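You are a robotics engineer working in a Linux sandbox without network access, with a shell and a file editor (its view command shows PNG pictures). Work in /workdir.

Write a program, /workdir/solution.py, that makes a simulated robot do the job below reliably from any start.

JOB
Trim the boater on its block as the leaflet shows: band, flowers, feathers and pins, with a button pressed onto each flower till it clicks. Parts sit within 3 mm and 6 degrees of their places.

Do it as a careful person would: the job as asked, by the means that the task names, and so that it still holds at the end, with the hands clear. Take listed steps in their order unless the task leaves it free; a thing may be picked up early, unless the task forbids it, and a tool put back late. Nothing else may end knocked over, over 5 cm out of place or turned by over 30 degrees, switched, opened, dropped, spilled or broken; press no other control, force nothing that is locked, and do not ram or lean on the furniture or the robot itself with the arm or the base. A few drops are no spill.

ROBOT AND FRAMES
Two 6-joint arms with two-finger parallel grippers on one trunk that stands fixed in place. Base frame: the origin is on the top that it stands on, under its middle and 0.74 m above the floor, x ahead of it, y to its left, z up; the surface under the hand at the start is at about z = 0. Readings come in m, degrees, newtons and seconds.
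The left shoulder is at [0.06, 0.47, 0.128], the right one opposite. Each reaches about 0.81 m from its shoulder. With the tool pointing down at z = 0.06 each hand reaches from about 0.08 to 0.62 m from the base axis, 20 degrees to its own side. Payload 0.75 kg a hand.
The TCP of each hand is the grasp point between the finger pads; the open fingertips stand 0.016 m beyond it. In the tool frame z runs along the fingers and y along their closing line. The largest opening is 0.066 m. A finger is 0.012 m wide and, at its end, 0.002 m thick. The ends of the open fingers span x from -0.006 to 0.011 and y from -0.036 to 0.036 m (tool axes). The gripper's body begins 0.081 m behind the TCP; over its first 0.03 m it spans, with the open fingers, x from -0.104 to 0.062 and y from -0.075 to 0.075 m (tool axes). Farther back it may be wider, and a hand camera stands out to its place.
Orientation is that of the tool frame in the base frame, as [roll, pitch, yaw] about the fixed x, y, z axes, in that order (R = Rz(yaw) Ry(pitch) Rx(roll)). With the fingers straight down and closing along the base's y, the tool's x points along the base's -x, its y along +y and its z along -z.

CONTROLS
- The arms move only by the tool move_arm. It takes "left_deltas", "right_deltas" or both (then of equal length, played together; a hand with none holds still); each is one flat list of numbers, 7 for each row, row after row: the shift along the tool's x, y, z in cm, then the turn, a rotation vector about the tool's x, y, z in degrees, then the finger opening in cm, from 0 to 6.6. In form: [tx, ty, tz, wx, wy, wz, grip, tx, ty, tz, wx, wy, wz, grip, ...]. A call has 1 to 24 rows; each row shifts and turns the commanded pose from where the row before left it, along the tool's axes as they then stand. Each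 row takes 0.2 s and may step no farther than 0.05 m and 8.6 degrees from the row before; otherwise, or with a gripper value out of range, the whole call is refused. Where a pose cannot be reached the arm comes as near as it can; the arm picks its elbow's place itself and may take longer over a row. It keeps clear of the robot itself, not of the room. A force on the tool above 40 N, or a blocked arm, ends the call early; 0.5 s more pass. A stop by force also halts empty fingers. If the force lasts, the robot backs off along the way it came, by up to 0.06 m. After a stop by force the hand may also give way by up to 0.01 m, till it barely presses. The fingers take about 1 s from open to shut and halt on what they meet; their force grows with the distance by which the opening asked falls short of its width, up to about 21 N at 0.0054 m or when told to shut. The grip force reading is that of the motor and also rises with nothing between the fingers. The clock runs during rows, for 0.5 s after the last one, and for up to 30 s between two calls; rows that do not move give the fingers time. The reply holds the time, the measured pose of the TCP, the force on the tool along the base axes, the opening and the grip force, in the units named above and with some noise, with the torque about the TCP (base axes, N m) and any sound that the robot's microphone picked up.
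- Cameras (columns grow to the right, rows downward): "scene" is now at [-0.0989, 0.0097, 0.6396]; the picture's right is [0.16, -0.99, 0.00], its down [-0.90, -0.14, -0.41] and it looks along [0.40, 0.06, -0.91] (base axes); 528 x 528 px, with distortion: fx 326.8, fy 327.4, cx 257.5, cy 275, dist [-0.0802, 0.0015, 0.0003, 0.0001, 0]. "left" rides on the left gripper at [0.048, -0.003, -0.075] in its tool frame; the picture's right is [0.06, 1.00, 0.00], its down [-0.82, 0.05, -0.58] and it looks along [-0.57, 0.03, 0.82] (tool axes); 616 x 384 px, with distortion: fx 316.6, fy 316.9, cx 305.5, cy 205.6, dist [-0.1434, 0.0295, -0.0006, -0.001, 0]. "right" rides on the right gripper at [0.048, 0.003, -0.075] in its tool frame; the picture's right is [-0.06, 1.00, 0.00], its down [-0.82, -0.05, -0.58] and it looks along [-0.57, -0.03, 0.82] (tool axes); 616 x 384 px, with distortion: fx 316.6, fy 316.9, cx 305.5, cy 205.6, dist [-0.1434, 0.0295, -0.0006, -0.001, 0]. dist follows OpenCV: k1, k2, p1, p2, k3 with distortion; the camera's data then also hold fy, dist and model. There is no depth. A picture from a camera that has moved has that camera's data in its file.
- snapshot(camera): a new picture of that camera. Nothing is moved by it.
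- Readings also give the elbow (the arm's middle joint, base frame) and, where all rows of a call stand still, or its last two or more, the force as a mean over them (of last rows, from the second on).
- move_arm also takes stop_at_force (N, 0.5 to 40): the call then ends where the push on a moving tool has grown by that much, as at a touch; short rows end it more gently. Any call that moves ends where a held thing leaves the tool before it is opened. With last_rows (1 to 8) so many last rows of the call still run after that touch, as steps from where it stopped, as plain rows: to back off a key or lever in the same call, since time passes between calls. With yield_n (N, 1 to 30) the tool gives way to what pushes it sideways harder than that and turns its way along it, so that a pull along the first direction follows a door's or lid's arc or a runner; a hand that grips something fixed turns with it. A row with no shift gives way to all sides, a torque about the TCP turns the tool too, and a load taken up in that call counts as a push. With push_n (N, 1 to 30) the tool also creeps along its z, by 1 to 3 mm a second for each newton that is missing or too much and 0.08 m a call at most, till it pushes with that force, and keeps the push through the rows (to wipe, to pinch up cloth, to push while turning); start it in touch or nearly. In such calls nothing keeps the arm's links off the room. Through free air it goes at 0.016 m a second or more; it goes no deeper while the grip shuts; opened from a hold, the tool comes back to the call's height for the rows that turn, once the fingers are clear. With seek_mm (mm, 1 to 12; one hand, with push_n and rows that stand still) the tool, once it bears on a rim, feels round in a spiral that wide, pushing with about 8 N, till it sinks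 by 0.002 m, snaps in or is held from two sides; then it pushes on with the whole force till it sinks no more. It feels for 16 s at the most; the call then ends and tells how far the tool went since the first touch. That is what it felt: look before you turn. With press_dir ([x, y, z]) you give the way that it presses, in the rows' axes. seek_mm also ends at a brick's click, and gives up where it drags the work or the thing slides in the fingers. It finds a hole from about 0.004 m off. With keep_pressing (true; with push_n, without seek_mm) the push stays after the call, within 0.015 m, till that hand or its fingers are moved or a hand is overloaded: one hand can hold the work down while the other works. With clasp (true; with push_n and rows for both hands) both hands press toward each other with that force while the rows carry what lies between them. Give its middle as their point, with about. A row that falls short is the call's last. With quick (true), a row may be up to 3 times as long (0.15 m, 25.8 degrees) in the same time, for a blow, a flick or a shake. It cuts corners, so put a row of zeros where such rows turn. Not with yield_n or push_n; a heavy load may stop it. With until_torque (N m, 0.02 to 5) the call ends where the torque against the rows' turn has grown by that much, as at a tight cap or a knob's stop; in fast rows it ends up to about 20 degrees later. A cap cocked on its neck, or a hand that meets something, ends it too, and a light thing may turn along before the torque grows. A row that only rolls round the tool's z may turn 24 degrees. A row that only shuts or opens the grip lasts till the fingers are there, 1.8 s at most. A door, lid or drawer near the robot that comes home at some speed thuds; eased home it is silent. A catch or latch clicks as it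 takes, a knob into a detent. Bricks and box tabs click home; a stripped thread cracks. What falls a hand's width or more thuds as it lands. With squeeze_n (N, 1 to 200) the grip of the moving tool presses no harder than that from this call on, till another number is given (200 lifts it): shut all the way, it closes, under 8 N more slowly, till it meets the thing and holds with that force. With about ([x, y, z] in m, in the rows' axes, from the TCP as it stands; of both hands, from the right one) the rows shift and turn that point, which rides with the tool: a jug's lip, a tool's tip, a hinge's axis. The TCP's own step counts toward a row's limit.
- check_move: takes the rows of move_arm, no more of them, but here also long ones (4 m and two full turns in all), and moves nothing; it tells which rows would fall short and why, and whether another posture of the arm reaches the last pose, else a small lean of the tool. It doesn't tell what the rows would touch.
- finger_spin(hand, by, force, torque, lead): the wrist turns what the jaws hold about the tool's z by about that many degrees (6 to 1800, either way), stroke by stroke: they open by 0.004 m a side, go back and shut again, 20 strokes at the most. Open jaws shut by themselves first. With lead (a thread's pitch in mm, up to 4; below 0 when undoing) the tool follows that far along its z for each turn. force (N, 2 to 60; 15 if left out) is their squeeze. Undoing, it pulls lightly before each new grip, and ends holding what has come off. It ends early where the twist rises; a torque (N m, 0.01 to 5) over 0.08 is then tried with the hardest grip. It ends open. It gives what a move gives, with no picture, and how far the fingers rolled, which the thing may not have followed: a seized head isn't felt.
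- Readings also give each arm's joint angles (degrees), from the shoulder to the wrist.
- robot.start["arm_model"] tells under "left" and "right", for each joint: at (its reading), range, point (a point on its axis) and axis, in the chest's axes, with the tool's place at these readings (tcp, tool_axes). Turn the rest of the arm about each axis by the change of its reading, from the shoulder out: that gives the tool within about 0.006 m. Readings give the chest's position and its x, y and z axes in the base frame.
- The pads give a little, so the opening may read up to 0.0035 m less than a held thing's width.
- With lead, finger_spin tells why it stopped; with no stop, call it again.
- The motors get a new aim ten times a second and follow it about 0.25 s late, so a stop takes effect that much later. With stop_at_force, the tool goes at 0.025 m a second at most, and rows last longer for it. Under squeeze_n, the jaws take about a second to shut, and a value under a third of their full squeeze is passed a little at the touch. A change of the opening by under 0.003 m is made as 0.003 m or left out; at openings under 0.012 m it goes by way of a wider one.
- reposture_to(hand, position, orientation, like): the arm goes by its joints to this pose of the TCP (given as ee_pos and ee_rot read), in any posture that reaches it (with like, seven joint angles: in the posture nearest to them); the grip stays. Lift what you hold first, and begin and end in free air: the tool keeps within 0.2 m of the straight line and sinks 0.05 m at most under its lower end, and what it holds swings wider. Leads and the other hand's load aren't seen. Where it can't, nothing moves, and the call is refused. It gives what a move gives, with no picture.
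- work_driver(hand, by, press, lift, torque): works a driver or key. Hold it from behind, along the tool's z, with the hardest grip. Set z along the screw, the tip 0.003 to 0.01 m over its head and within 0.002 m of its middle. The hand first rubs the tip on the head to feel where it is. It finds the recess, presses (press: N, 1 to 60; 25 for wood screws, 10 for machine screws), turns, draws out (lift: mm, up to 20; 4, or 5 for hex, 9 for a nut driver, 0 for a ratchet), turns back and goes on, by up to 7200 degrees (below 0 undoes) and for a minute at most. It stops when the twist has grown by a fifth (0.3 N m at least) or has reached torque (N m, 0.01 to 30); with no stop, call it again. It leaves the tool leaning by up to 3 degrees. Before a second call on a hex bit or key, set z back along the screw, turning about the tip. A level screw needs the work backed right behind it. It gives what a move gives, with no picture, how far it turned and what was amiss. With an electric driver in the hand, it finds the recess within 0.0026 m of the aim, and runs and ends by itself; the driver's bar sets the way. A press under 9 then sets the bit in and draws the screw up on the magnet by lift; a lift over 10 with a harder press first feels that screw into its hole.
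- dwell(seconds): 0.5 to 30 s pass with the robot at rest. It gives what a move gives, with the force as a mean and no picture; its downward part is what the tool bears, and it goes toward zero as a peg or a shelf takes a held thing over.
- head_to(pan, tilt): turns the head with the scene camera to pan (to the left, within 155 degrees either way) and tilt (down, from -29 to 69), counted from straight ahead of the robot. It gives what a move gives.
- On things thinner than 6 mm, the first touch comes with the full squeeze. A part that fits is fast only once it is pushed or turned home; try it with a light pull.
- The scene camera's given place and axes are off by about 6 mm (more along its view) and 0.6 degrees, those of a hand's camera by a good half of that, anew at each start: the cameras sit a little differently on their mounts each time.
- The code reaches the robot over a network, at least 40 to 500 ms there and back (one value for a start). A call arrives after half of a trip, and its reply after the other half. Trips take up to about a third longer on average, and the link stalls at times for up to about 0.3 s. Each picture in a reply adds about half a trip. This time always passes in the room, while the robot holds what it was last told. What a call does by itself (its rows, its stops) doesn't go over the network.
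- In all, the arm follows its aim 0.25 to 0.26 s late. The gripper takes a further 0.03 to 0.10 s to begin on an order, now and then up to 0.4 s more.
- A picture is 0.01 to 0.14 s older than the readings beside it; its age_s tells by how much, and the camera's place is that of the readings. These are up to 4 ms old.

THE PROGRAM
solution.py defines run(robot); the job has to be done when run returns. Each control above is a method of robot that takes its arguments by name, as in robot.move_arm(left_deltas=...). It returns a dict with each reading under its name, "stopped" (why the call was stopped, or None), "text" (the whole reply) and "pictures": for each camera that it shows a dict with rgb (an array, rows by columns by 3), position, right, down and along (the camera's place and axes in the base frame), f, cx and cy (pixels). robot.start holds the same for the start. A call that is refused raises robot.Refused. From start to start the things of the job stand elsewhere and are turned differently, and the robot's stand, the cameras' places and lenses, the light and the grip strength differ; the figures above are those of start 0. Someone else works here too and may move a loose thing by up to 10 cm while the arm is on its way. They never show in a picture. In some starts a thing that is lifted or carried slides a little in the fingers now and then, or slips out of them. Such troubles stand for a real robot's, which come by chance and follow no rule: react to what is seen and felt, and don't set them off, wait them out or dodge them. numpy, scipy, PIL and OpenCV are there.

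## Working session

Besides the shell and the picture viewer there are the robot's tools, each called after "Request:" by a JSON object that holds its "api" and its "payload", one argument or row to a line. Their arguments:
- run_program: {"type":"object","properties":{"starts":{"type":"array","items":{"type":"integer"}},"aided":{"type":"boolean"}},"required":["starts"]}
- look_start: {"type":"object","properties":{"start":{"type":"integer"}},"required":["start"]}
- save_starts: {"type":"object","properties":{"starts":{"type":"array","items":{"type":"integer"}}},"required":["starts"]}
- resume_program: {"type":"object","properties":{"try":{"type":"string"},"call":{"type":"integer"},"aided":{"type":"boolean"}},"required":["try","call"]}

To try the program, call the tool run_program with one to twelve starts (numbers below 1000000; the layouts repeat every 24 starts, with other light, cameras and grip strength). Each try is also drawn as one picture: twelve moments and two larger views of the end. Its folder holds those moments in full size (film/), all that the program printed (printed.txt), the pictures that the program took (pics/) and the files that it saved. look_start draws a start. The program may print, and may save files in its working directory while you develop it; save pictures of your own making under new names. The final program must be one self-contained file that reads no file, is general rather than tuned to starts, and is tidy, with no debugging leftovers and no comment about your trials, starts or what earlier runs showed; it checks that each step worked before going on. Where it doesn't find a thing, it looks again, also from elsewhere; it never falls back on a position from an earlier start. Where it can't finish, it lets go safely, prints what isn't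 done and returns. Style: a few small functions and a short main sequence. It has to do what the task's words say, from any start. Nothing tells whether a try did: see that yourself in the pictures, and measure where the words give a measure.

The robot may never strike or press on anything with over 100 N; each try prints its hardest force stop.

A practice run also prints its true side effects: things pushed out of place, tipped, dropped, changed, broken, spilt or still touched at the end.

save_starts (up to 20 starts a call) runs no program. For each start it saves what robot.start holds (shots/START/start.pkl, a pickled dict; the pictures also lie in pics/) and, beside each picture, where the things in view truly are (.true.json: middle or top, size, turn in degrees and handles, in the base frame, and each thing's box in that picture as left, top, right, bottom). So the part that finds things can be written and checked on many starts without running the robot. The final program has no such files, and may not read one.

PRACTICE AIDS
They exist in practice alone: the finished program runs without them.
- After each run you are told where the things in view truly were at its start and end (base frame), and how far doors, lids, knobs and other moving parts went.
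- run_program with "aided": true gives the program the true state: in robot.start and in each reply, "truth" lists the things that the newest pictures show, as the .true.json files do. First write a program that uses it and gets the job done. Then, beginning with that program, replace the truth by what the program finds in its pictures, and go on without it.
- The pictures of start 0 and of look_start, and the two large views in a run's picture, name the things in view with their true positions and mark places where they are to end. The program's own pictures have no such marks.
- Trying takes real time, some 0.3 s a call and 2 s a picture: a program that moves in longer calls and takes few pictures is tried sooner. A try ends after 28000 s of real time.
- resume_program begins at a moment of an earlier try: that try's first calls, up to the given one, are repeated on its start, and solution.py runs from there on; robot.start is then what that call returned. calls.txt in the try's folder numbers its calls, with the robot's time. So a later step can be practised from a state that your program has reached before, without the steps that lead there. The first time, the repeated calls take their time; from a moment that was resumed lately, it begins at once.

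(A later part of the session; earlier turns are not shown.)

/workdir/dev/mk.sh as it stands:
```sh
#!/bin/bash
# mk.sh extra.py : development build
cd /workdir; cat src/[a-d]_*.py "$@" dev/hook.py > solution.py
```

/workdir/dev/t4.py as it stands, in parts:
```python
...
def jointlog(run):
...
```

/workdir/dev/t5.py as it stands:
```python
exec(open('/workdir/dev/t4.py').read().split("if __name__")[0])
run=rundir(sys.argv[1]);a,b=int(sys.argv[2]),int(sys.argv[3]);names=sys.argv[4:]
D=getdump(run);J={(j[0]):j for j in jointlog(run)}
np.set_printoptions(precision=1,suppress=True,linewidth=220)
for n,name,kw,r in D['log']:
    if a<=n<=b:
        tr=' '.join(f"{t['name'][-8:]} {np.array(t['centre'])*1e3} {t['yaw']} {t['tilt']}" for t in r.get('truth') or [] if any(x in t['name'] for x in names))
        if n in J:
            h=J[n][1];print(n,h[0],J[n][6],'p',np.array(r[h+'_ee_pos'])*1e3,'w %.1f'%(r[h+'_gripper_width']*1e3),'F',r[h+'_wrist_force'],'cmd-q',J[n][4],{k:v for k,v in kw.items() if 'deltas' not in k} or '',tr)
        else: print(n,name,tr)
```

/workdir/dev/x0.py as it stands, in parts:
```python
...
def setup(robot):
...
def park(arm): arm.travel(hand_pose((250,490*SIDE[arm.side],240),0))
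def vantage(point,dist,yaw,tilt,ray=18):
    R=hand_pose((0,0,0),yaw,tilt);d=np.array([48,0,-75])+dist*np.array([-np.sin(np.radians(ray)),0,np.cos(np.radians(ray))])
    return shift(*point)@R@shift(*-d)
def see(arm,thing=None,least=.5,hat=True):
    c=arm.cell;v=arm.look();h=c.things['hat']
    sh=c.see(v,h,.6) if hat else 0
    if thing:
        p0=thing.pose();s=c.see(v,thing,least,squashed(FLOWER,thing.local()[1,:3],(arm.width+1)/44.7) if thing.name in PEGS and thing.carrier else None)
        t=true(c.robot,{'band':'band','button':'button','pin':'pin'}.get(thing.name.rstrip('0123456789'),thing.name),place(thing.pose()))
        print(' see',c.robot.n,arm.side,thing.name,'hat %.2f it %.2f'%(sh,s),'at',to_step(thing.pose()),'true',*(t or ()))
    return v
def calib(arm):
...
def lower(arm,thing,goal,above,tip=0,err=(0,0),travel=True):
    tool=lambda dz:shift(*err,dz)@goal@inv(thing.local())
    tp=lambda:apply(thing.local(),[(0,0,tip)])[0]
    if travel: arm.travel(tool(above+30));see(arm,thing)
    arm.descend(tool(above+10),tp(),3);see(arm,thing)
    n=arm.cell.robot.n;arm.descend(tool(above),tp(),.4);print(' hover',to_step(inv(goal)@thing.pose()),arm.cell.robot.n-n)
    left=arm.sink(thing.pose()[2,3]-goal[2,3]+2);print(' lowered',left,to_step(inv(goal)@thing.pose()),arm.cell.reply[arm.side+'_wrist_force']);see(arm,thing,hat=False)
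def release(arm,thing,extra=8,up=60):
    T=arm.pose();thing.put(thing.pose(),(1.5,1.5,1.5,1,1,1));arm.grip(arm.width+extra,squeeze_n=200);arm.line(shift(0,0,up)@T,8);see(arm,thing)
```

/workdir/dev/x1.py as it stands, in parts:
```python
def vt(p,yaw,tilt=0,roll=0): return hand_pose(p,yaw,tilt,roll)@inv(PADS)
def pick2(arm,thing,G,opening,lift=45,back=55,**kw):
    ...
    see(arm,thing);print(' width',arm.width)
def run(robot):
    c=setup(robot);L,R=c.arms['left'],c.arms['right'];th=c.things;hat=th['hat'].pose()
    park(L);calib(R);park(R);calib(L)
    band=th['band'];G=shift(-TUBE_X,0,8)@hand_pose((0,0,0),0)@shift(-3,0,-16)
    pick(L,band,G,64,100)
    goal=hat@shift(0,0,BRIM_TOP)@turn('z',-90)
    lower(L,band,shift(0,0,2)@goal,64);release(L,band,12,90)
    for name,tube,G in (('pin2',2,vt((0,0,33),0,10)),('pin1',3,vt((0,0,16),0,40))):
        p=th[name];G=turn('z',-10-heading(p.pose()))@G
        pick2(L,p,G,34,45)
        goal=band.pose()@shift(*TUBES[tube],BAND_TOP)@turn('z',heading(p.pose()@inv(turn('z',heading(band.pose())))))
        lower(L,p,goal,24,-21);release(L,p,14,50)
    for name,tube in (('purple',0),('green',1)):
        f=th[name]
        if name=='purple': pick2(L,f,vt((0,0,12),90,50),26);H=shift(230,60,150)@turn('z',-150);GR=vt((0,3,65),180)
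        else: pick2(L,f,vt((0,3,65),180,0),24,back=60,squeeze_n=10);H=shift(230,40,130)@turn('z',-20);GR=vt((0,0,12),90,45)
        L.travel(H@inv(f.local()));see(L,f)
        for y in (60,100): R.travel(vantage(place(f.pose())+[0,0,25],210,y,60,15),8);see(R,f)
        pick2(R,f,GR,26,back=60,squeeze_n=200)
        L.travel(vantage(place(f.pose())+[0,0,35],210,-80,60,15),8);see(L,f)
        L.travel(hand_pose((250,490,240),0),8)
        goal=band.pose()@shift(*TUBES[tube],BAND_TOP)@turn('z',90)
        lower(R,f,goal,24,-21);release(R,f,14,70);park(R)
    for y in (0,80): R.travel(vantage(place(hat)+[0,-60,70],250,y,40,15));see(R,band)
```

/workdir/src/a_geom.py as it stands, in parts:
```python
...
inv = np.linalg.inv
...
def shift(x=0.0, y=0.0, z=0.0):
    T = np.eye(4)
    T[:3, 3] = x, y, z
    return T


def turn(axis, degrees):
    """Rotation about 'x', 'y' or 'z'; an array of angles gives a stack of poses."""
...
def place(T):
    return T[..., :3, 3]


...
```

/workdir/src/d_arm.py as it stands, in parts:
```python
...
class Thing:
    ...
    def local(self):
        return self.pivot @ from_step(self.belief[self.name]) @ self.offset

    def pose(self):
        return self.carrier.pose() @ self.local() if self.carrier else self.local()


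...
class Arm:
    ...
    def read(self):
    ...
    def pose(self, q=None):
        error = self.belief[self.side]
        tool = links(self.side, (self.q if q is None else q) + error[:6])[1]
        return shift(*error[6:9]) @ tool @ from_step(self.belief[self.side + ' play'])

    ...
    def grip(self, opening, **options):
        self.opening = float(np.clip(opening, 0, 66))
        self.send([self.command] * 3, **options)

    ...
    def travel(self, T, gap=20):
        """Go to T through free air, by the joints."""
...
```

Request:
{"api": "run_program", "payload": {
  "starts": [0],
  "aided": true
}}

```text
start 0: the program ran to its end; ended at 237 s after 174 calls; force stops 0; side effects: ht feather1 is still touched; picture: runs/013_start0/film.png
truly, at the start (base frame, m): navy hat band middle [0.162, 0.279, 0.013], turned -178.0 degrees; green feather middle [0.352, 0.391, 0.07], turned -83.0 degrees; pearl hat pin middle [0.362, 0.292, 0.038], turned -83.0 degrees; purple feather middle [0.358, 0.341, 0.07], turned -83.0 degrees; pearl hat pin middle [0.368, 0.242, 0.038], turned -83.0 degrees; red felt flower middle [0.157, -0.089, 0.006], turned -156.0 degrees; yellow felt flower middle [0.096, 0.114, 0.006], turned -107.0 degrees; pink felt flower middle [0.046, -0.182, 0.006], turned -106.0 degrees; blue felt flower middle [0.196, -0.249, 0.006], turned 85.0 degrees; gilt press button middle [0.227, -0.194, 0.007], turned 107.0 degrees; gilt press button middle [0.267, -0.234, 0.007], turned -24.0 degrees; gilt press button middle [0.379, -0.23, 0.007], turned 63.0 degrees; gilt press button middle [0.291, -0.19, 0.007], turned 103.0 degrees; plain boater middle [0.292, 0.02, 0.055], turned -90.0 degrees; leaflet middle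 [0.537, -0.153, 0.133], turned -92.0 degrees; feather holder middle [0.359, 0.316, 0.014], turned -83.0 degrees
truly, at the end (base frame, m): navy hat band middle [0.292, 0.016, 0.038], turned -89.0 degrees; green feather middle [0.353, 0.391, 0.07], turned -84.0 degrees; pearl hat pin middle [0.272, 0.114, 0.061], turned -83.0 degrees; purple feather middle [0.232, 0.061, 0.188], turned -154.0 degrees; pearl hat pin middle [0.31, 0.115, 0.061], turned -83.0 degrees; red felt flower middle [0.157, -0.089, 0.006], turned -156.0 degrees; yellow felt flower middle [0.096, 0.114, 0.006], turned -107.0 degrees; pink felt flower middle [0.046, -0.182, 0.006], turned -106.0 degrees; blue felt flower middle [0.196, -0.249, 0.006], turned 85.0 degrees; gilt press button middle [0.227, -0.194, 0.007], turned 107.0 degrees; gilt press button middle [0.267, -0.234, 0.007], turned -24.0 degrees; gilt press button middle [0.379, -0.23, 0.007], turned 63.0 degrees; gilt press button middle [0.291, -0.19, 0.007], turned 103.0 degrees; plain boater middle [0.292, 0.02, 0.055], turned -87.0 degrees; feather holder middle [0.36, 0.316, 0.014], turned -84.0 degrees; leaflet middle [0.537, -0.153, 0.133], turned -92.0 degrees
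09. 114.  61.] -83.0 0
clear [-4.] 9.302946448508095
 see 114 left pin1 hat 0.00 it 0.81 at [362.  291.8  28.   -0.1   0.1 -83. ] true [362. 291.  38.] -83.0 0
 see 116 left pin1 hat 0.00 it 0.92 at [361.6 291.8  28.1   0.   -0.1 -83. ] true [362. 291.  38.] -83.0 0
 settled [ 1.1 -0.4  2.   0.4  0.3 -0.1]
 width 9.9 20.9 [ 0.  -0.5  2.1  0.4  0.  -0.2] [-0.4, 1.7, 2.8]
 see 127 left pin1 hat 0.00 it 0.98 at [360.9 293.6  73.    0.7   0.7 -82.6] true [362. 293.  83.] -83.0 1
 width 10.1
 see 131 left pin1 hat 0.00 it 0.95 at [273.5 115.4 104.7  -0.7  -0.2 -82.6] true [274. 115. 116.] -83.0 2
 see 136 left pin1 hat 0.00 it 0.94 at [273.  115.1  85.4  -0.9  -0.1 -82.7] true [274. 114.  96.] -83.0 2
 hover [-0.1 -0.1 22.3  0.2  0.  -0.1] 4
 lowered 1.6809928771188964 [-1.5  0.3 -0.3  0.4 -0.1 -0.1] [-0.9, -0.9, 5.3]
 see 148 left pin1 hat 0.00 it 0.82 at [273.7 115.9  50.8  -0.5  -0.5 -83.1] true [273. 115.  62.] -83.0 3
 see 151 left pin1 hat 0.00 it 0.86 at [272.6 115.4  50.4  -0.2  -0.1 -83.1] true [272. 114.  61.] -83.0 0
clear [3.5] 21.296798348326973
 see 154 left purple hat 0.00 it 0.77 at [358.  341.9  27.8   1.1  -0.5 -82.7] true [358. 341.  70.] -83.0 0
 see 156 left purple hat 0.00 it 0.66 at [358.5 341.9  27.8   0.5   0.  -82.8] true [358. 341.  70.] -83.0 0
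 settled [ 0.8 -0.4  0.  -0.3  0.7  0.2]
 width 5.8 21.2 [ 0.   0.1  0.3 -0.2  0.5  0.2] [0.4, -3.3, 0.8]
 see 166 left purple hat 0.00 it 0.28 at [358.  341.6  71.4   0.5   0.  -82.6] true [357. 341. 113.] -86.0 1
 width 5.8999999999999995
 see 168 left purple hat 1.00 it 0.39 at [ 229.5   64.   144.     1.     2.2 -150.4] true [231.  63. 187.] -154.0 1
 see 171 right purple hat 0.00 it 0.54 at [ 229.4   61.1  145.6   -2.1    0.7 -147.8] true [232.  62. 188.] -154.0 1
 see 173 right purple hat 0.00 it 0.53 at [ 230.    61.5  146.    -2.7    0.4 -147.5] true [232.  61. 188.] -154.0 1
clear [-27.5] -6.433791275080756
Traceback (most recent call last):
  File "solution.py", line 847, in run
    try: _run(spy)
         ~~~~^^^^^
  File "solution.py", line 800, in run
    pick2(R,f,GR,26,back=60,squeeze_n=200)
    ~~~~~^^^^^^^^^^^^^^^^^^^^^^^^^^^^^^^^^
  File "solution.py", line 771, in pick2
    arm.travel(shift(0,0,15)@T()@shift(0,0,-back),8);see(arm,thing)
    ~~~~~~~~~~^^^^^^^^^^^^^^^^^^^^^^^^^^^^^^^^^^^^^^
  File "solution.py", line 605, in travel
    raise Trouble(f'the {self.side} arm cannot reach there')
<run_path>.Trouble: the right arm cannot reach there
calls 174 pictures 33 time 236.9
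```

```bash
cd /workdir && python3 dev/t5.py 013_start0 56 174 boater band | awk '{print}' | sed -e 's/cmd-q \[[^]]*\]//' | awk '{k=$(NF-1) $NF $(NF-3) $(NF-4) $(NF-8) $(NF-9); if(k!=p)print; p=k}' | cut -c1-200 | head -50; sed -n '/lowered/,/clear/p' runs/013_start0/printed.txt | head -30; python3 dev/t4.py 013_start0 148,156,166,168,171,173 2
```

```text
56 l 4 p [293.2 110.8  94.1] w 48.2 F [1.0, -1.2, 2.5]   hat band [292.  16.  86.] -90.0 1 n boater [292.  20.  55.] -90.0 0
57 l 4 p [293.3 110.5  89.9] w 48.2 F [0.8, -1.2, 3.7]   hat band [293.  16.  82.] -90.0 1 n boater [292.  20.  55.] -90.0 0
58 l 4 p [293.3 110.3  86.5] w 48.2 F [0.5, -1.0, 3.2]   hat band [293.  16.  78.] -90.0 1 n boater [292.  20.  55.] -90.0 0
59 l 4 p [292.7 111.1  82.5] w 48.2 F [0.2, 0.0, 3.7]   hat band [292.  17.  75.] -90.0 1 n boater [292.  20.  55.] -90.0 0
60 l 4 p [293.5 110.5  79.9] w 48.2 F [1.3, -0.6, 2.4]   hat band [293.  16.  72.] -90.0 1 n boater [292.  20.  55.] -90.0 0
61 l 5 p [293.2 110.7  75.4] w 48.2 F [2.1, -1.5, 3.6]   hat band [293.  16.  67.] -90.0 1 n boater [292.  20.  55.] -90.0 0
62 l 5 p [293.2 111.   70.3] w 48.2 F [0.7, -0.8, 3.7]   hat band [293.  17.  62.] -90.0 1 n boater [292.  20.  55.] -90.0 0
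63 l 4 p [293.  110.8  67. ] w 48.2 F [-0.8, 2.5, 2.2]   hat band [293.  16.  58.] -90.0 0 n boater [292.  20.  55.] -90.0 0
64 l 4 p [292.9 110.8  63.9] w 48.2 F [0.6, -1.8, 3.7]   hat band [293.  16.  55.] -90.0 0 n boater [292.  20.  55.] -90.0 0
65 l 4 p [293.3 110.1  60.3] w 48.2 F [0.3, -1.4, 2.8]   hat band [293.  16.  52.] -90.0 1 n boater [292.  20.  55.] -90.0 0
66 l 5 p [293.3 110.5  56.5] w 48.2 F [1.4, -2.4, 2.4]   hat band [293.  16.  48.] -90.0 0 n boater [292.  20.  55.] -90.0 0
67 l 5 p [293.4 109.9  51.2] w 48.2 F [-0.6, 1.2, 2.7]   hat band [292.  15.  43.] -90.0 0 n boater [292.  20.  55.] -90.0 0
68 l 4 p [292.8 110.2  48.2] w 48.2 F [-0.4, -0.8, 2.4]   hat band [292.  16.  40.] -90.0 0 n boater [292.  20.  55.] -90.0 0
70 l 3 p [292.4 110.2  47.8] w 60.1 F [-1.2, 2.6, 2.9]  {'squeeze_n': 200} hat band [292.  16.  38.] -90.0 0 n boater [292.  20.  55.] -90.0 0
74 l 12 p [363.2 244.2 143.5] w 34.2 F [7.2, -5.4, 0.8]   hat band [292.  16.  38.] -90.0 0
75 snapshot hat band [292.  16.  38.] -90.0 0
76 l 7 p [364.8 241.3 100.3] w 34.2 F [0.7, 0.2, 3.9]   hat band [292.  16.  38.] -90.0 0
77 snapshot hat band [292.  16.  38.] -90.0 0
78 l 6 p [368.3 239.5  77.4] w 34.2 F [1.4, -1.7, 3.1]   hat band [292.  16.  38.] -90.0 0 n boater [292.  20.  55.] -90.0 0
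80 l 2 p [370.6 241.5  72.9] w 34.2 F [0.2, -1.7, 3.7]   hat band [292.  16.  38.] -90.0 0
81 l 2 p [370.1 240.9  71.3] w 34.2 F [0.6, -0.6, 4.5]   hat band [292.  16.  38.] -90.0 0 n boater [292.  20.  55.] -90.0 0
84 l 10 p [369.6 239.   96.4] w 13.5 F [0.3, -0.4, -5.2]   hat band [292.  16.  38.] -90.0 0
85 l 3 p [368.8 240.  116.4] w 13.5 F [1.6, -0.1, -5.0]   hat band [292.  16.  38.] -90.0 0
86 snapshot hat band [292.  16.  38.] -90.0 0
87 l 5 p [314.  118.8 148.5] w 13.5 F [-4.7, 8.3, -2.7]   hat band [292.  16.  38.] -90.0 0 n boater [292.  20.  55.] -90.0 0
104 l 4 p [314.4 111.8 105.9] w 13.5 F [-1.0, -0.4, 3.6]   hat band [292.  15.  38.] -91.0 0 n boater [292.  20.  55.] -90.0 0
105 l 5 p [312.8 111.8 101.3] w 13.5 F [1.2, -1.6, 4.6]   hat band [292.  15.  38.] -88.0 0 n boater [292.  20.  55.] -87.0 0
113 l 8 p [321.7 293.1 116.8] w 33.5 F [4.5, -6.2, 0.0]   hat band [292.  14.  38.] -88.0 0
114 snapshot hat band [292.  14.  38.] -88.0 0
115 l 7 p [343.7 294.5  76.2] w 33.5 F [-3.9, 2.2, 2.6]   hat band [292.  14.  38.] -88.0 0
116 snapshot hat band [292.  14.  38.] -88.0 0
117 l 6 p [359.4 287.3  63.9] w 33.5 F [-5.6, 3.6, 2.1]   hat band [292.  14.  38.] -88.0 0
118 l 4 p [358.7 288.1  58.2] w 33.5 F [-0.3, -1.0, 3.6]   hat band [292.  14.  38.] -88.0 0
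119 l 3 p [356.9 290.5  53.1] w 33.5 F [1.1, -0.9, 2.5]   hat band [292.  14.  38.] -88.0 0
120 l 2 p [356.3 289.3  52.5] w 33.5 F [-0.8, 0.0, 3.2]   hat band [292.  14.  38.] -88.0 0
121 l 2 p [356.  289.4  52.3] w 33.5 F [-1.7, -0.2, 1.4]   hat band [292.  14.  38.] -88.0 0
122 l 2 p [357.6 288.3  53.1] w 33.5 F [-0.3, 0.7, 2.8]   hat band [292.  14.  38.] -88.0 0
123 l 3 p [358.4 288.1  53.7] w 10.1 F [-0.2, 2.5, 3.8]   hat band [292.  14.  38.] -88.0 0
124 l 3 p [358.4 288.1  53.7] w 9.9 F [-0.4, 1.7, 2.8]   hat band [292.  14.  38.] -88.0 0
125 l 10 p [358.9 287.3  84.4] w 10.1 F [1.0, -0.1, -5.9]   hat band [292.  14.  38.] -88.0 0
126 l 3 p [358.9 290.4  98.5] w 10.1 F [1.5, 0.0, -5.2]   hat band [292.  14.  38.] -88.0 0
127 snapshot hat band [292.  14.  38.] -88.0 0
128 l 3 p [357.9 289.2 153.6] w 10.1 F [1.2, -0.3, -6.0]   hat band [292.  14.  38.] -88.0 0
129 l 7 p [274.  111.9 149.6] w 10.1 F [-1.4, 5.8, 0.2]   hat band [292.  14.  38.] -88.0 0 n boater [292.  20.  55.] -87.0 0
143 l 4 p [269.3 111.5  90.7] w 10.1 F [0.4, -1.8, 4.5]   hat band [292.  15.  38.] -89.0 0 n boater [292.  20.  55.] -87.0 0
153 l 8 p [309.9 329.3 106.1] w 27.0 F [1.9, -7.6, -0.5]   hat band [292.  16.  38.] -89.0 0
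154 snapshot hat band [292.  16.  38.] -89.0 0
155 l 7 p [332.2 333.8  68.6] w 27.0 F [-0.6, -2.4, 3.6]   hat band [292.  16.  38.] -89.0 0
156 snapshot hat band [292.  16.  38.] -89.0 0
157 l 6 p [353.5 337.   55.1] w 27.0 F [-4.8, 3.2, 1.3]   hat band [292.  16.  38.] -89.0 0
 lowered 1.396471676216791 [ 1.3  0.3 -0.4  0.1 -0.6 -0.4] [-0.4, -0.8, 2.4]
 see 69 left band hat 0.00 it 0.78 at [292.3  18.7  26.6  -0.4  -0.5 -90.4] true [292.  16.  40.] -90.0 0
 see 72 left band hat 0.99 it 0.73 at [291.6  18.9  26.1  -0.8  -0.2 -90.5] true [292.  16.  38.] -90.0 0
clear [6.6] 39.44156667299465
 lowered 2.0939364757890786 [ 1.7  0.5  0.1  0.4 -0.1  0.2] [1.2, -2.7, 6.7]
 see 108 left pin2 hat 0.00 it 0.73 at [312.2 112.5  51.2  -0.5  -0.6 -83.1] true [310. 113.  62.] -83.0 4
 see 111 left pin2 hat 1.00 it 0.91 at [308.5 114.2  50.8   0.2   2.2 -83.2] true [309. 114.  61.] -83.0 0
clear [-4.] 9.302946448508095
 lowered 1.6809928771188964 [-1.5  0.3 -0.3  0.4 -0.1 -0.1] [-0.9, -0.9, 5.3]
 see 148 left pin1 hat 0.00 it 0.82 at [273.7 115.9  50.8  -0.5  -0.5 -83.1] true [273. 115.  62.] -83.0 3
 see 151 left pin1 hat 0.00 it 0.86 at [272.6 115.4  50.4  -0.2  -0.1 -83.1] true [272. 114.  61.] -83.0 0
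clear [3.5] 21.296798348326973
```

View /workdir/pics/a.png

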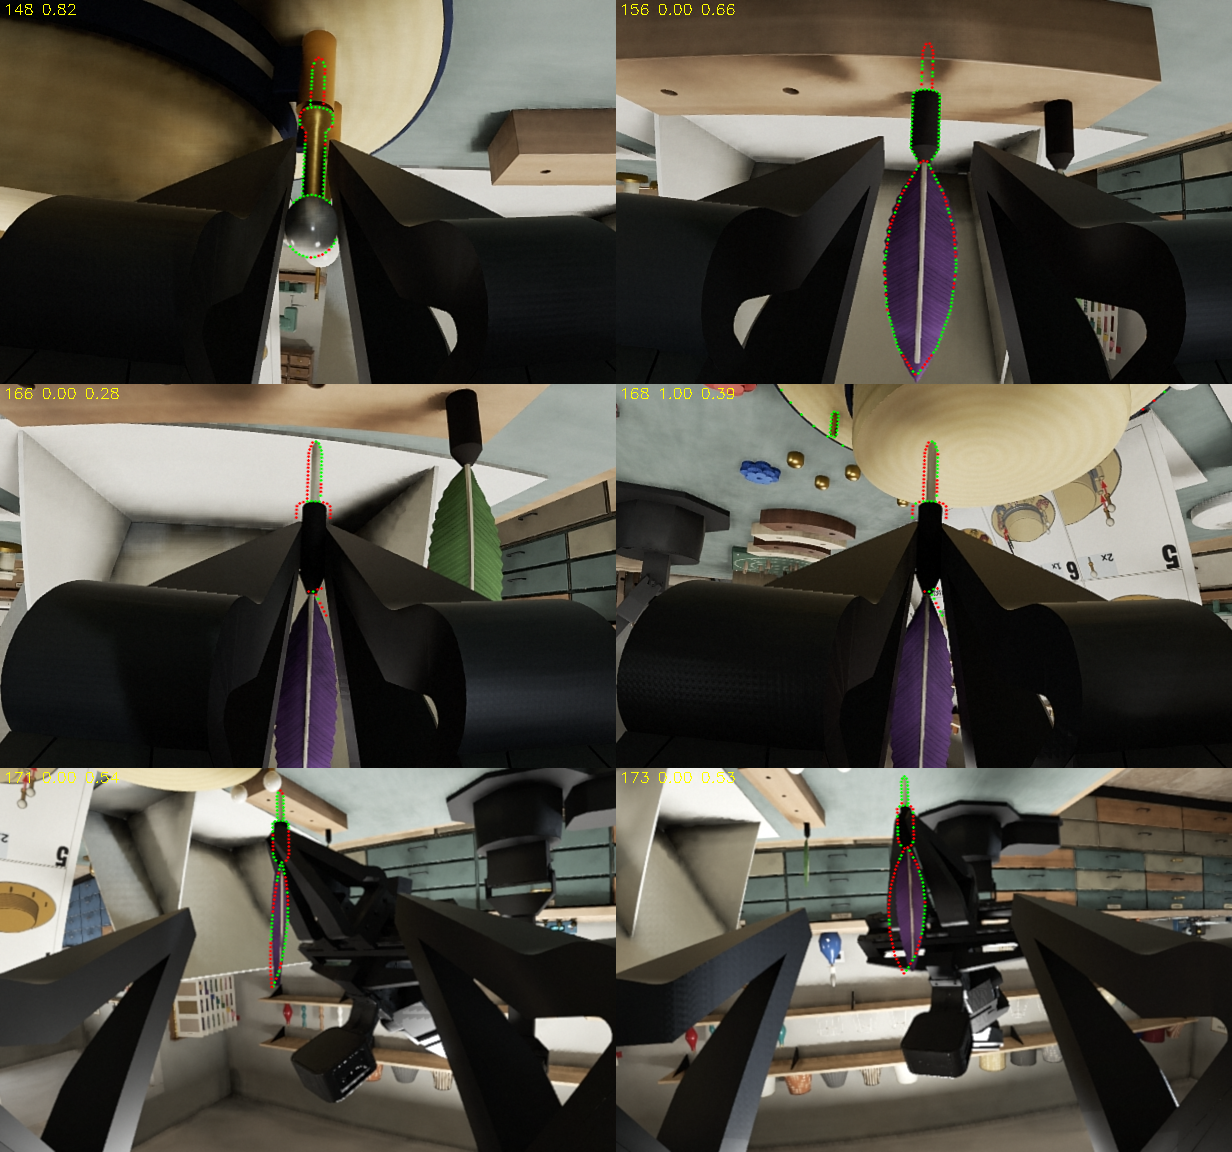

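```bash
cd /workdir && python3 dev/t5.py 013_start0 87 111 boater band pin | sed -e 's/hat pin \[362. 29[0-9].  38.\] -83.0 0//; s/hat band//; s/n boater//' | cut -c1-210; grep -B3 -A1 "lowered 2.09" runs/013_start0/printed.txt
```

```text
87 l 5 p [314.  118.8 148.5] w 13.5 F [-4.7, 8.3, -2.7] cmd-q [-0.5  1.2 -1.3  0.1  0.3 -0.8]   [292.  16.  38.] -90.0 0    hat pin [313. 120. 117.] -84.0 1 t flower [  46. -182.    6.] -106.0 0  [292.  20.  55
88 snapshot  [292.  16.  38.] -90.0 0    hat pin [313. 120. 117.] -84.0 1 t flower [  46. -182.    6.] -106.0 0  [292.  20.  55.] -90.0 0
89 l 3 p [313.6 113.  137.1] w 13.5 F [1.3, -1.6, 3.7] cmd-q [-0.4  1.  -0.5 -0.3  0.1 -0.2]   [292.  16.  38.] -90.0 0    hat pin [312. 114. 105.] -82.0 1 t flower [  46. -182.    6.] -106.0 0  [292.  20.  55.
90 l 2 p [311.9 113.5 132. ] w 13.5 F [0.0, -1.4, 3.4] cmd-q [-0.3  1.1 -0.5 -0.3  0.1  0.2]   [292.  16.  38.] -90.0 0    hat pin [311. 115. 100.] -83.0 1 t flower [  46. -182.    6.] -106.0 0  [292.  20.  55.
91 l 2 p [312.4 112.7 129.3] w 13.5 F [-0.5, 0.4, 3.3] cmd-q [-0.3  0.8 -0.3 -0.1 -0.1 -0. ]   [292.  16.  38.] -90.0 0    hat pin [311. 114.  97.] -83.0 1 t flower [  46. -182.    6.] -106.0 0  [292.  20.  55.
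92 l 2 p [313.2 112.2 127.4] w 13.5 F [-0.4, 0.5, 4.4] cmd-q [-0.3  0.7 -0.1  0.1 -0.1 -0.1]   [292.  16.  38.] -90.0 0    hat pin [312. 113.  95.] -83.0 1 t flower [  46. -182.    6.] -106.0 0  [292.  20.  55.
93 snapshot  [292.  16.  38.] -90.0 0    hat pin [312. 113.  95.] -83.0 1 t flower [  46. -182.    6.] -106.0 0  [292.  20.  55.] -90.0 0
94 l 2 p [312.9 112.8 123.2] w 13.5 F [2.7, -2.8, 2.9] cmd-q [-0.2  0.3  0.2  0.  -0.3  0. ]   [292.  16.  38.] -90.0 0    hat pin [312. 114.  91.] -83.0 1 t flower [  46. -182.    6.] -106.0 0  [292.  20.  55.
95 l 2 p [313.3 113.  120.7] w 13.5 F [0.7, -0.4, 4.5] cmd-q [-0.2  0.6  0.2 -0.1 -0.3  0. ]   [292.  16.  38.] -90.0 0    hat pin [312. 114.  89.] -83.0 1 t flower [  46. -182.    6.] -106.0 0  [292.  20.  55.
96 l 3 p [312.9 113.6 117.1] w 13.5 F [1.8, -1.8, 4.6] cmd-q [-0.2  0.7 -0.  -0.2 -0.   0.2]   [292.  16.  38.] -90.0 0    hat pin [312. 115.  85.] -83.0 1 t flower [  46. -182.    6.] -106.0 0  [292.  20.  55.
97 l 2 p [312.4 113.4 115.3] w 13.5 F [-0.3, 0.5, 2.2] cmd-q [-0.2  0.5 -0.  -0.1 -0.  -0.3]   [292.  16.  38.] -90.0 0    hat pin [311. 115.  83.] -83.0 1 t flower [  46. -182.    6.] -106.0 0  [292.  20.  55.
98 l 2 p [312.4 113.4 115.1] w 13.5 F [-1.1, 2.0, 1.9] cmd-q [-0.2  0.5 -0.1  0.  -0.1 -0.4]   [292.  16.  38.] -90.0 0    hat pin [311. 115.  83.] -83.0 1 t flower [  46. -182.    6.] -106.0 0  [292.  20.  55.
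99 l 2 p [312.4 113.4 114.9] w 13.5 F [-2.0, 2.0, 2.2] cmd-q [-0.2  0.4 -0.1  0.1 -0.1 -0.4]   [292.  16.  38.] -90.0 0    hat pin [311. 115.  83.] -83.0 1 t flower [  46. -182.    6.] -106.0 0  [292.  20.  55.
100 l 2 p [312.4 113.4 114.8] w 13.5 F [-2.2, 3.5, -0.3] cmd-q [-0.2  0.4 -0.1  0.2 -0.2 -0.6]   [292.  16.  38.] -90.0 0    hat pin [311. 115.  83.] -84.0 1 t flower [  46. -182.    6.] -106.0 0  [292.  20.  5
101 l 2 p [312.6 113.2 114.8] w 13.5 F [1.2, -1.2, 2.3] cmd-q [-0.2  0.4 -0.1  0.2 -0.2 -0.2]   [292.  16.  38.] -90.0 0    hat pin [311. 114.  83.] -83.0 1 t flower [  46. -182.    6.] -106.0 0  [292.  20.  55
102 l 3 p [313.2 112.2 113.3] w 13.5 F [1.1, -1.5, 3.1] cmd-q [-0.2  0.6  0.1  0.2 -0.2 -0.1]   [292.  16.  38.] -90.0 0    hat pin [312. 113.  82.] -83.0 1 t flower [  46. -182.    6.] -106.0 0  [292.  20.  55
103 l 5 p [314.  112.5 108.4] w 13.5 F [-0.5, 0.2, 3.6] cmd-q [-0.2  0.5  0.  -0.1  0.   0.1]   [292.  16.  38.] -90.0 0    hat pin [312. 114.  77.] -83.0 1 t flower [  46. -182.    6.] -106.0 0  [292.  20.  55
104 l 4 p [314.4 111.8 105.9] w 13.5 F [-1.0, -0.4, 3.6] cmd-q [-0.2  0.5  0.4 -0.2 -0.3  0.3]   [292.  15.  38.] -91.0 0    hat pin [313. 113.  74.] -83.0 1 t flower [  46. -182.    6.] -106.0 0  [292.  20.  5
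105 l 5 p [312.8 111.8 101.3] w 13.5 F [1.2, -1.6, 4.6] cmd-q [-0.1  0.6  0.1 -0.1 -0.1 -0.1]   [292.  15.  38.] -88.0 0    hat pin [310. 113.  70.] -84.0 4 t flower [  46. -182.    6.] -106.0 0  [292.  20.  55
106 l 5 p [312.5 111.5  97.8] w 13.5 F [-0.1, -0.6, 4.3] cmd-q [-0.   0.6  0.1 -0.1 -0.1 -0.2]   [292.  15.  38.] -88.0 0    hat pin [310. 113.  66.] -84.0 4 t flower [  46. -182.    6.] -106.0 0  [292.  20.  5
107 l 5 p [313.1 111.7  93.6] w 13.5 F [1.2, -2.7, 6.7] cmd-q [ 0.   0.5  0.2 -0.4 -0.3  0.3]   [292.  14.  38.] -88.0 0    hat pin [310. 113.  62.] -83.0 4 t flower [  46. -182.    6.] -106.0 0  [292.  20.  55
108 snapshot  [292.  14.  38.] -88.0 0    hat pin [310. 113.  62.] -83.0 4 t flower [  46. -182.    6.] -106.0 0  [292.  20.  55.] -87.0 0
109 l 3 p [313.1 111.6  93.6] w 27.5 F [-0.9, 2.5, -0.9] cmd-q [ 0.   0.5  0.2 -0.4 -0.3  0.3] {'squeeze_n': 200}  [292.  14.  38.] -88.0 0    hat pin [309. 114.  61.] -83.0 0 t flower [  46. -182.    6.] -106.
110 l 8 p [313.1 110.6 145.5] w 27.5 F [1.0, -0.5, -4.8] cmd-q [-0.  -0.9 -0.7  0.   0.  -0. ]   [292.  14.  38.] -88.0 0    hat pin [309. 114.  61.] -83.0 0 t flower [  46. -182.    6.] -106.0 0  [292.  20.  5
111 snapshot  [292.  14.  38.] -88.0 0    hat pin [309. 114.  61.] -83.0 0 t flower [  46. -182.    6.] -106.0 0  [292.  20.  55.] -87.0 0
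 see 88 left pin2 hat 0.82 it 1.00 at [312.8 119.7 105.8  -0.3  -0.2 -83.5] true [313. 120. 117.] -84.0 1
 see 93 left pin2 hat 0.82 it 1.00 at [311.9 113.   84.7  -0.6  -0.  -82.7] true [312. 113.  95.] -83.0 1
 hover [ 0.3 -0.4 21.2 -0.   0.1  0. ] 8
 lowered 2.0939364757890786 [ 1.7  0.5  0.1  0.4 -0.1  0.2] [1.2, -2.7, 6.7]
 see 108 left pin2 hat 0.00 it 0.73 at [312.2 112.5  51.2  -0.5  -0.6 -83.1] true [310. 113.  62.] -83.0 4
```

```bash
cd /workdir && cat > /tmp/q.py <<'E'
exec(open('/workdir/dev/t4.py').read().split("if __name__")[0])
np.set_printoptions(precision=2,suppress=True,linewidth=220,formatter={'float':lambda x:'%6.2f'%x})
J=jointlog('runs/013_start0')
for n,h,dc,dq,e,q,rows in J:
    if 74<=n<=148: print('%3d'%n,h[0],'%2d'%rows,'dq',dq,'e',e)
E
python3 /tmp/q.py
```

```text
 74 l 12 dq [ 17.57 -14.22  19.16   6.04 -12.52 -65.64] e [ -0.44  -0.87   0.61   0.37  -0.44  -0.48]
 76 l  7 dq [ -0.12   3.75   4.10   0.38  -7.29  -0.74] e [ -0.33   0.52   0.39   0.35  -0.38  -0.15]
 78 l  6 dq [  0.07   2.61   1.48   0.53  -4.10  -0.09] e [ -0.03   0.49   0.39   0.28  -0.50  -0.11]
 79 l  3 dq [  0.03   0.30   0.07   0.10  -0.45  -0.07] e [ -0.06   0.46   0.59   0.72  -0.65  -0.37]
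 80 l  2 dq [  0.09   0.12   0.43   0.84  -0.62  -0.41] e [ -0.15   0.51   0.34   0.27  -0.23  -0.18]
 81 l  2 dq [  0.01   0.20   0.05  -0.29  -0.17  -0.03] e [ -0.16   0.43   0.40  -0.07  -0.29   0.15]
 82 l  3 dq [  0.01   0.02  -0.01  -0.34   0.06   0.13] e [ -0.17   0.41   0.41   0.26  -0.35   0.02]
 83 l  3 dq [  0.00   0.00   0.00   0.00   0.00   0.00] e [ -0.17   0.41   0.41   0.26  -0.35   0.02]
 84 l 10 dq [ -0.08  -2.31  -2.34  -0.57   4.19   0.86] e [ -0.08  -0.89  -0.46   0.11   0.36   0.04]
 85 l  3 dq [ -0.07  -1.41  -2.39  -0.12   4.36   0.23] e [  0.06  -0.92  -0.38   0.17   0.17   0.08]
 87 l  5 dq [-18.01   7.43 -16.25   1.60   9.78 -17.24] e [ -0.47   1.22  -1.25   0.07   0.27  -0.82]
 89 l  3 dq [ -0.42   1.39   0.28   0.02  -1.57  -1.84] e [ -0.40   1.02  -0.49  -0.32   0.13  -0.16]
 90 l  2 dq [ -0.00   0.04   0.91  -0.31  -0.89   0.37] e [ -0.31   1.07  -0.51  -0.29   0.08   0.17]
 91 l  2 dq [ -0.03   0.35   0.04   0.08  -0.32  -0.01] e [ -0.28   0.83  -0.26  -0.05  -0.13  -0.00]
 92 l  2 dq [ -0.00   0.25   0.03   0.16  -0.28  -0.01] e [ -0.28   0.67  -0.06   0.06  -0.14  -0.13]
 94 l  2 dq [  0.04  -0.03   0.89   0.00  -1.08  -0.09] e [ -0.19   0.32   0.16   0.01  -0.30   0.00]
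 95 l  2 dq [ -0.01   0.16   0.29   0.19  -0.42  -0.15] e [ -0.18   0.61   0.21  -0.09  -0.26   0.04]
 96 l  3 dq [ -0.01   0.09   0.60   0.07  -0.66  -0.23] e [ -0.17   0.70  -0.02  -0.23  -0.03   0.22]
 97 l  2 dq [  0.03   0.20   0.03  -0.24  -0.04   0.59] e [ -0.20   0.49  -0.05  -0.10  -0.01  -0.34]
 98 l  2 dq [  0.00   0.01   0.02   0.00  -0.03  -0.01] e [ -0.20   0.47  -0.07   0.00  -0.07  -0.39]
 99 l  2 dq [  0.00   0.01   0.02   0.00  -0.03  -0.01] e [ -0.20   0.45  -0.09   0.10  -0.13  -0.43]
100 l  2 dq [  0.01  -0.00   0.02  -0.01  -0.04   0.11] e [ -0.21   0.44  -0.11   0.18  -0.18  -0.59]
101 l  2 dq [ -0.02   0.00   0.01   0.07  -0.09  -0.44] e [ -0.19   0.43  -0.12   0.18  -0.18  -0.19]
102 l  3 dq [  0.01   0.10   0.18   0.01  -0.61  -0.23] e [ -0.20   0.59   0.14   0.21  -0.24  -0.06]
103 l  5 dq [  0.01   0.31   0.57   0.31  -0.92  -0.25] e [ -0.22   0.53   0.00  -0.06   0.00   0.10]
104 l  4 dq [ -0.01   0.31   0.05   0.05  -0.34  -0.18] e [ -0.22   0.47   0.37  -0.15  -0.32   0.27]
105 l  5 dq [ -0.12   0.14   0.72  -0.08  -0.86   0.39] e [ -0.11   0.59   0.07  -0.12  -0.13  -0.13]
106 l  5 dq [ -0.02   0.21   0.41  -0.01  -0.69  -0.11] e [ -0.05   0.65   0.06  -0.06  -0.11  -0.25]
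107 l  5 dq [ -0.04   0.41   0.27   0.36  -0.51  -0.70] e [  0.04   0.51   0.18  -0.36  -0.26   0.27]
109 l  3 dq [ -0.01   0.01  -0.02   0.00   0.01  -0.01] e [  0.05   0.50   0.20  -0.36  -0.27   0.27]
110 l  8 dq [ -0.09  -2.98  -6.09  -0.63   8.70   1.41] e [ -0.03  -0.85  -0.68   0.03   0.02  -0.05]
112 l  3 dq [  0.02  -0.02  -0.14  -0.01   0.15   0.05] e [ -0.05  -0.84  -0.54   0.04  -0.13  -0.10]
113 l  8 dq [  9.39 -32.32  52.13  40.40 -36.33 -24.15] e [  0.73  -0.26   0.17  -0.15  -0.66   0.77]
115 l  7 dq [  4.84   9.48   0.52  10.95  -8.14  -9.14] e [  0.25   0.68  -0.12   0.28  -0.48   0.03]
117 l  6 dq [  1.73   4.80  -1.21  10.19  -3.54  -9.35] e [ -0.07   0.78  -0.36   0.86  -0.01  -1.09]
118 l  4 dq [  0.04   0.94   0.08   0.50  -0.12  -0.78] e [ -0.11   0.61   0.45   0.90  -0.02  -0.93]
119 l  3 dq [ -0.09   0.58   0.66   2.35   0.06  -2.69] e [ -0.02   0.55   0.16  -0.97  -0.23   1.18]
120 l  2 dq [ -0.01   0.06   0.04   0.08  -0.40  -0.26] e [ -0.01   0.49   0.12  -0.29  -0.16   0.43]
121 l  2 dq [  0.00  -0.01   0.01  -0.29  -0.01   0.27] e [ -0.01   0.49   0.12   0.97  -0.16  -0.80]
122 l  2 dq [  0.11   0.09   0.05   2.20  -0.35  -2.10] e [ -0.12   0.39   0.07   0.01   0.18   0.10]
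123 l  3 dq [ -0.04   0.03   0.06   1.33   0.07  -1.30] e [ -0.08   0.36   0.01  -1.32   0.11   1.40]
124 l  3 dq [  0.01   0.00  -0.07  -0.47   0.02   0.32] e [ -0.10   0.36   0.08  -0.85   0.09   1.08]
125 l 10 dq [ -0.04  -5.36  -2.06 -15.65   2.50  16.82] e [ -0.08  -0.12  -0.53   0.57   0.36  -0.52]
126 l  3 dq [  0.01  -2.17  -1.65  -7.89   3.23   8.59] e [ -0.05  -0.21  -0.55   0.19  -0.08  -0.01]
128 l  3 dq [ -0.53  -6.56  -6.25 -14.55   9.42  16.93] e [  0.48  -0.10  -0.47  -0.03  -0.33   0.17]
129 l  7 dq [-32.47  20.99 -21.23   8.04  19.62 -31.77] e [ -0.12   0.73  -0.35  -0.01  -0.37  -0.36]
130 l  2 dq [ -0.48   1.17   2.63   2.19  -2.89  -4.20] e [ -0.07   0.80   0.17  -0.23  -0.56  -0.09]
132 l  3 dq [  0.05   1.39   0.35   0.90  -1.18  -1.54] e [ -0.09   0.45   0.59  -0.14  -0.71  -0.25]
133 l  2 dq [ -0.03   0.12   1.08   0.63  -0.87  -1.13] e [ -0.10   0.48   0.39  -0.09  -0.62  -0.19]
134 l  2 dq [  0.02   0.11   0.03   0.11  -0.20  -0.14] e [ -0.12   0.56   0.54   0.26  -0.77  -0.67]
135 l  2 dq [ -0.02   0.21   0.34   0.36  -0.35  -0.57] e [ -0.10   0.65   0.47   0.42  -0.83  -0.79]
137 l  2 dq [  0.07   0.83   0.15   0.52  -0.68  -0.86] e [ -0.17   0.53   0.58   0.64  -0.71  -1.03]
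138 l  2 dq [ -0.04   0.17   0.34   0.74  -0.15  -1.26] e [ -0.13   0.60   0.44   0.18  -0.73  -0.11]
139 l  3 dq [ -0.15   0.36   0.24   0.44  -0.50  -0.61] e [  0.02   0.53   0.42  -0.11  -0.60   0.08]
140 l  2 dq [  0.02   0.06   0.26   0.30  -0.03   0.01] e [  0.00   0.46   0.17  -0.41  -0.24   0.35]
141 l  3 dq [ -0.02   0.34   0.26   0.55  -0.33  -0.74] e [  0.02   0.52   0.18  -0.50  -0.43   0.30]
142 l  4 dq [ -0.08   0.37   0.17   0.40  -0.40  -0.50] e [  0.11   0.55   0.28  -0.43  -0.44   0.10]
143 l  4 dq [ -0.02   0.04   0.54   0.42  -0.33  -0.64] e [  0.18   0.91   0.00  -0.37  -0.52   0.03]
144 l  4 dq [  0.02   0.60   0.13   0.27  -0.42  -0.69] e [  0.21   0.72   0.12  -0.15  -0.50   0.00]
145 l  4 dq [  0.15   0.54   0.28   0.66  -0.58  -0.82] e [  0.10   0.59   0.08  -0.31  -0.32   0.10]
146 l  3 dq [ -0.06   0.16   0.39   0.56  -0.25  -0.98] e [  0.15   0.85  -0.07  -0.36  -0.45   0.34]
147 l  4 dq [  0.03   0.44   0.20   0.65  -0.39  -0.66] e [  0.13   0.84  -0.07  -0.49  -0.45   0.26]
```

```bash
cd /workdir && python3 - <<'E'
p='dev/x1.py';s=open(p).read()
s=s[:s.index('def run(robot)')]+'''def run(robot):
    c=setup(robot);L,R=c.arms['left'],c.arms['right'];th=c.things;hat=th['hat'].pose()
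    park(L);calib(R);park(R);calib(L)
    for name,G,sq in (('green',vt((0,3,65),180,0),10),('purple',vt((0,0,12),90,50),4)):
        f=th[name];home=f.pose()
        pick2(L,f,G,24,back=60,squeeze_n=sq)
        L.travel(shift(230,60,130)@turn('z',-180)@inv(f.local()));see(L,f)
        for y in (40,70,100): R.travel(vantage(place(f.pose())+[0,0,25],200,y,60,15),8);see(R,f)
        if name=='green':
            L.grip(0,squeeze_n=200);L.grip(0);print(L.width);see(R,f);see(L,f)
        park(R)
        lower(L,f,home,24,-21);release(L,f,14,70)
'''
open(p,'w').write(s)
E
dev/mk.sh dev/x0.py dev/x1.py
```

```text
(no output)
```

Request:
{"api": "run_program", "payload": {
  "starts": [0],
  "aided": true
}}

```text
start 0: the program ran to its end; ended at 69 s after 38 calls; force stops 0; side effects: ht feather0 is still touched; picture: runs/014_start0/film.png
truly, at the start (base frame, m): navy hat band middle [0.162, 0.279, 0.013], turned -178.0 degrees; green feather middle [0.352, 0.391, 0.07], turned -83.0 degrees; pearl hat pin middle [0.362, 0.292, 0.038], turned -83.0 degrees; purple feather middle [0.358, 0.341, 0.07], turned -83.0 degrees; pearl hat pin middle [0.368, 0.242, 0.038], turned -83.0 degrees; red felt flower middle [0.157, -0.089, 0.006], turned -156.0 degrees; yellow felt flower middle [0.096, 0.114, 0.006], turned -107.0 degrees; pink felt flower middle [0.046, -0.182, 0.006], turned -106.0 degrees; blue felt flower middle [0.196, -0.249, 0.006], turned 85.0 degrees; gilt press button middle [0.227, -0.194, 0.007], turned 107.0 degrees; gilt press button middle [0.267, -0.234, 0.007], turned -24.0 degrees; gilt press button middle [0.379, -0.23, 0.007], turned 63.0 degrees; gilt press button middle [0.291, -0.19, 0.007], turned 103.0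 degrees; plain boater middle [0.292, 0.02, 0.055], turned -90.0 degrees; leaflet middle [0.537, -0.153, 0.133], turned -92.0 degrees; feather holder middle [0.359, 0.316, 0.014], turned -83.0 degrees
truly, at the end (base frame, m): navy hat band middle [0.162, 0.279, 0.013], turned -178.0 degrees; green feather middle [0.232, 0.06, 0.174], turned -173.0 degrees; pearl hat pin middle [0.364, 0.292, 0.038], turned -85.0 degrees; purple feather middle [0.361, 0.342, 0.07], turned -85.0 degrees; pearl hat pin middle [0.368, 0.242, 0.038], turned -85.0 degrees; yellow felt flower middle [0.096, 0.114, 0.006], turned -107.0 degrees; pink felt flower middle [0.046, -0.182, 0.006], turned -106.0 degrees; blue felt flower middle [0.196, -0.249, 0.006], turned 85.0 degrees; gilt press button middle [0.227, -0.194, 0.007], turned 107.0 degrees; gilt press button middle [0.267, -0.234, 0.007], turned -24.0 degrees; gilt press button middle [0.379, -0.23, 0.007], turned 63.0 degrees; gilt press button middle [0.291, -0.19, 0.007], turned 103.0 degrees; plain boater middle [0.292, 0.02, 0.055], turned -90.0 degrees; feather holder middle [0.362, 0.317, 0.014], turned -85.0 degrees; leaflet middle [0.537, -0.153, 0.133], turned -92.0 degrees; leaflet middle [0.526, 0.31, 0.133], turned 90.0 degrees
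calib right 0.97 0.96 [-1.6 -0.9  0.2  0.8 -0.7 -3. ]
calib right 1.00 1.00 [ 0.3 -0.8 -0.3  0.2 -0.4  0.2]
calib right 0.97 0.99 [-1.   0.9  1.  -0.4 -0.  -0.2]
calib left 0.99 1.00 [ 1.5  1.3 -0.   1.6 -0.  -0.3]
calib left 1.00 1.00 [ 0.4  0.1 -0.8 -0.2 -0.4 -0.2]
calib left 0.95 0.99 [ 0.1 -1.2  0.4  0.2  0.1  0. ]
clear [23.7] 50.9843971296972
 see 20 left green hat 0.00 it 0.66 at [352.  389.5  28.    1.7   1.2 -89. ] true [352. 391.  70.] -83.0 0
 see 22 left green hat 0.00 it 0.61 at [351.9 389.5  28.    1.7   1.2 -88.2] true [352. 391.  70.] -83.0 0
 settled [ 0.1  0.4  1.   0.3 -0.1  0.5]
 width 3.4 9.9 [-0.6  0.2  2.5  0.3 -0.5  0.2] [1.8, -0.5, 5.2]
 see 31 left green hat 0.00 it 0.55 at [354.3 390.1  73.2   2.9   0.5 -95.4] true [353. 391. 116.] -88.0 4
 width 3.4
 see 35 left green hat 1.00 it 0.52 at [230.7  59.7 129.4   0.4  -0.7 179.7] true [232.  59. 173.] -173.0 4
 see 38 right green hat 0.00 it 0.50 at [230.5  60.2 130.    0.7  -0.6 179.7] true [232.  60. 174.] -173.0 4
Traceback (most recent call last):
  File "solution.py", line 835, in run
    try: _run(spy)
         ~~~~^^^^^
  File "solution.py", line 789, in run
    for y in (40,70,100): R.travel(vantage(place(f.pose())+[0,0,25],200,y,60,15),8);see(R,f)
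                          ~~~~~~~~^^^^^^^^^^^^^^^^^^^^^^^^^^^^^^^^^^^^^^^^^^^^^^^^^
  File "solution.py", line 605, in travel
    raise Trouble(f'the {self.side} arm cannot reach there')
<run_path>.Trouble: the right arm cannot reach there
calls 38 pictures 11 time 68.5
```

```bash
cd /workdir && python3 dev/t5.py 014_start0 19 35 green holder | cut -c1-210;  python3 dev/t4.py 014_start0 20,22,31,38 2
```

```text
19 l 2 p [350.1 396.4 176.9] w 23.6 F [0.7, 0.0, 4.8] cmd-q [-0.3  0.5 -0.   0.7  0.2 -0.4]   feather [352. 391.  70.] -83.0 0 r holder [359. 316.  14.] -83.0 0
20 snapshot  feather [352. 391.  70.] -83.0 0 r holder [359. 316.  14.] -83.0 0
21 l 7 p [354.4 391.5 133.4] w 23.6 F [1.1, 0.4, 3.7] cmd-q [-0.3  0.2  0.2  0.7 -0.  -0.2]   feather [352. 391.  70.] -83.0 0 r holder [359. 316.  14.] -83.0 0
22 snapshot  feather [352. 391.  70.] -83.0 0 r holder [359. 316.  14.] -83.0 0
23 l 6 p [352.8 391.5 110.6] w 23.6 F [0.7, 0.3, 4.4] cmd-q [-0.1  0.5 -0.   0.6  0.2 -0.6]   feather [352. 391.  70.] -83.0 0 r holder [359. 316.  14.] -83.0 0
24 l 3 p [353.6 391.5 107.6] w 23.6 F [0.4, 0.2, 3.7] cmd-q [-0.1  0.4  0.2  0.7 -0.1 -0.6]   feather [352. 391.  70.] -83.0 0 r holder [359. 316.  14.] -83.0 0
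25 l 2 p [354.  391.6 106.6] w 23.6 F [0.1, 0.1, 4.0] cmd-q [-0.1  0.4  0.3  0.9 -0.2 -0.7]   feather [352. 391.  70.] -83.0 0 r holder [359. 316.  14.] -83.0 0
26 l 2 p [353.2 392.  103.1] w 23.6 F [0.2, -0.5, 3.8] cmd-q [-0.2  0.5  0.1  1.   0.2 -0.8]   feather [352. 391.  70.] -83.0 0 r holder [359. 316.  14.] -83.0 0
27 l 3 p [353.4 392.8 101.6] w 3.4 F [2.8, -0.6, 3.9] cmd-q [-0.1  0.2 -0.   0.5  0.3 -0.2] {'squeeze_n': 10}  feather [352. 391.  70.] -89.0 3 r holder [361. 316.  14.] -85.0 0
28 l 3 p [353.4 392.8 101.6] w 3.4 F [1.8, -0.5, 5.2] cmd-q [-0.1  0.2 -0.   0.5  0.3 -0.2]   feather [352. 391.  70.] -89.0 4 r holder [361. 316.  14.] -85.0 0
29 l 10 p [355.8 393.3 127.9] w 3.4 F [1.1, -0.3, -6.0] cmd-q [-0.1 -1.1 -0.3  0.6  0.3 -0.2]   feather [355. 391.  96.] -88.0 4 r holder [362. 317.  14.] -85.0 0
30 l 3 p [353.1 393.6 147.6] w 3.4 F [1.5, 0.3, -6.5] cmd-q [-0.1 -0.8 -0.5  0.3  0.4 -0.1]   feather [352. 391. 116.] -88.0 4 r holder [362. 317.  14.] -85.0 0
31 snapshot  feather [353. 391. 116.] -88.0 4 r holder [362. 317.  14.] -85.0 0
32 l 4 p [350.7 393.3 231.5] w 3.4 F [1.6, -1.6, -4.4] cmd-q [-0.1 -0.2 -1.   0.5  0.4 -0.4]   feather [350. 391. 200.] -89.0 4 r holder [362. 317.  14.] -85.0 0
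33 l 13 p [234.9  57.8 224.8] w 3.4 F [-3.4, 10.8, -6.2] cmd-q [ 0.4  0.8 -1.3 -0.7  0.4  0.2]   feather [233.  61. 196.] -173.0 2
34 l 2 p [235.3  56.8 201.8] w 3.4 F [4.1, -14.2, 2.9] cmd-q [ 0.3 -1.1  0.  -0.5 -0.3  0.5]   feather [232.  59. 173.] -173.0 4
35 snapshot  feather [232.  59. 173.] -173.0 4
```

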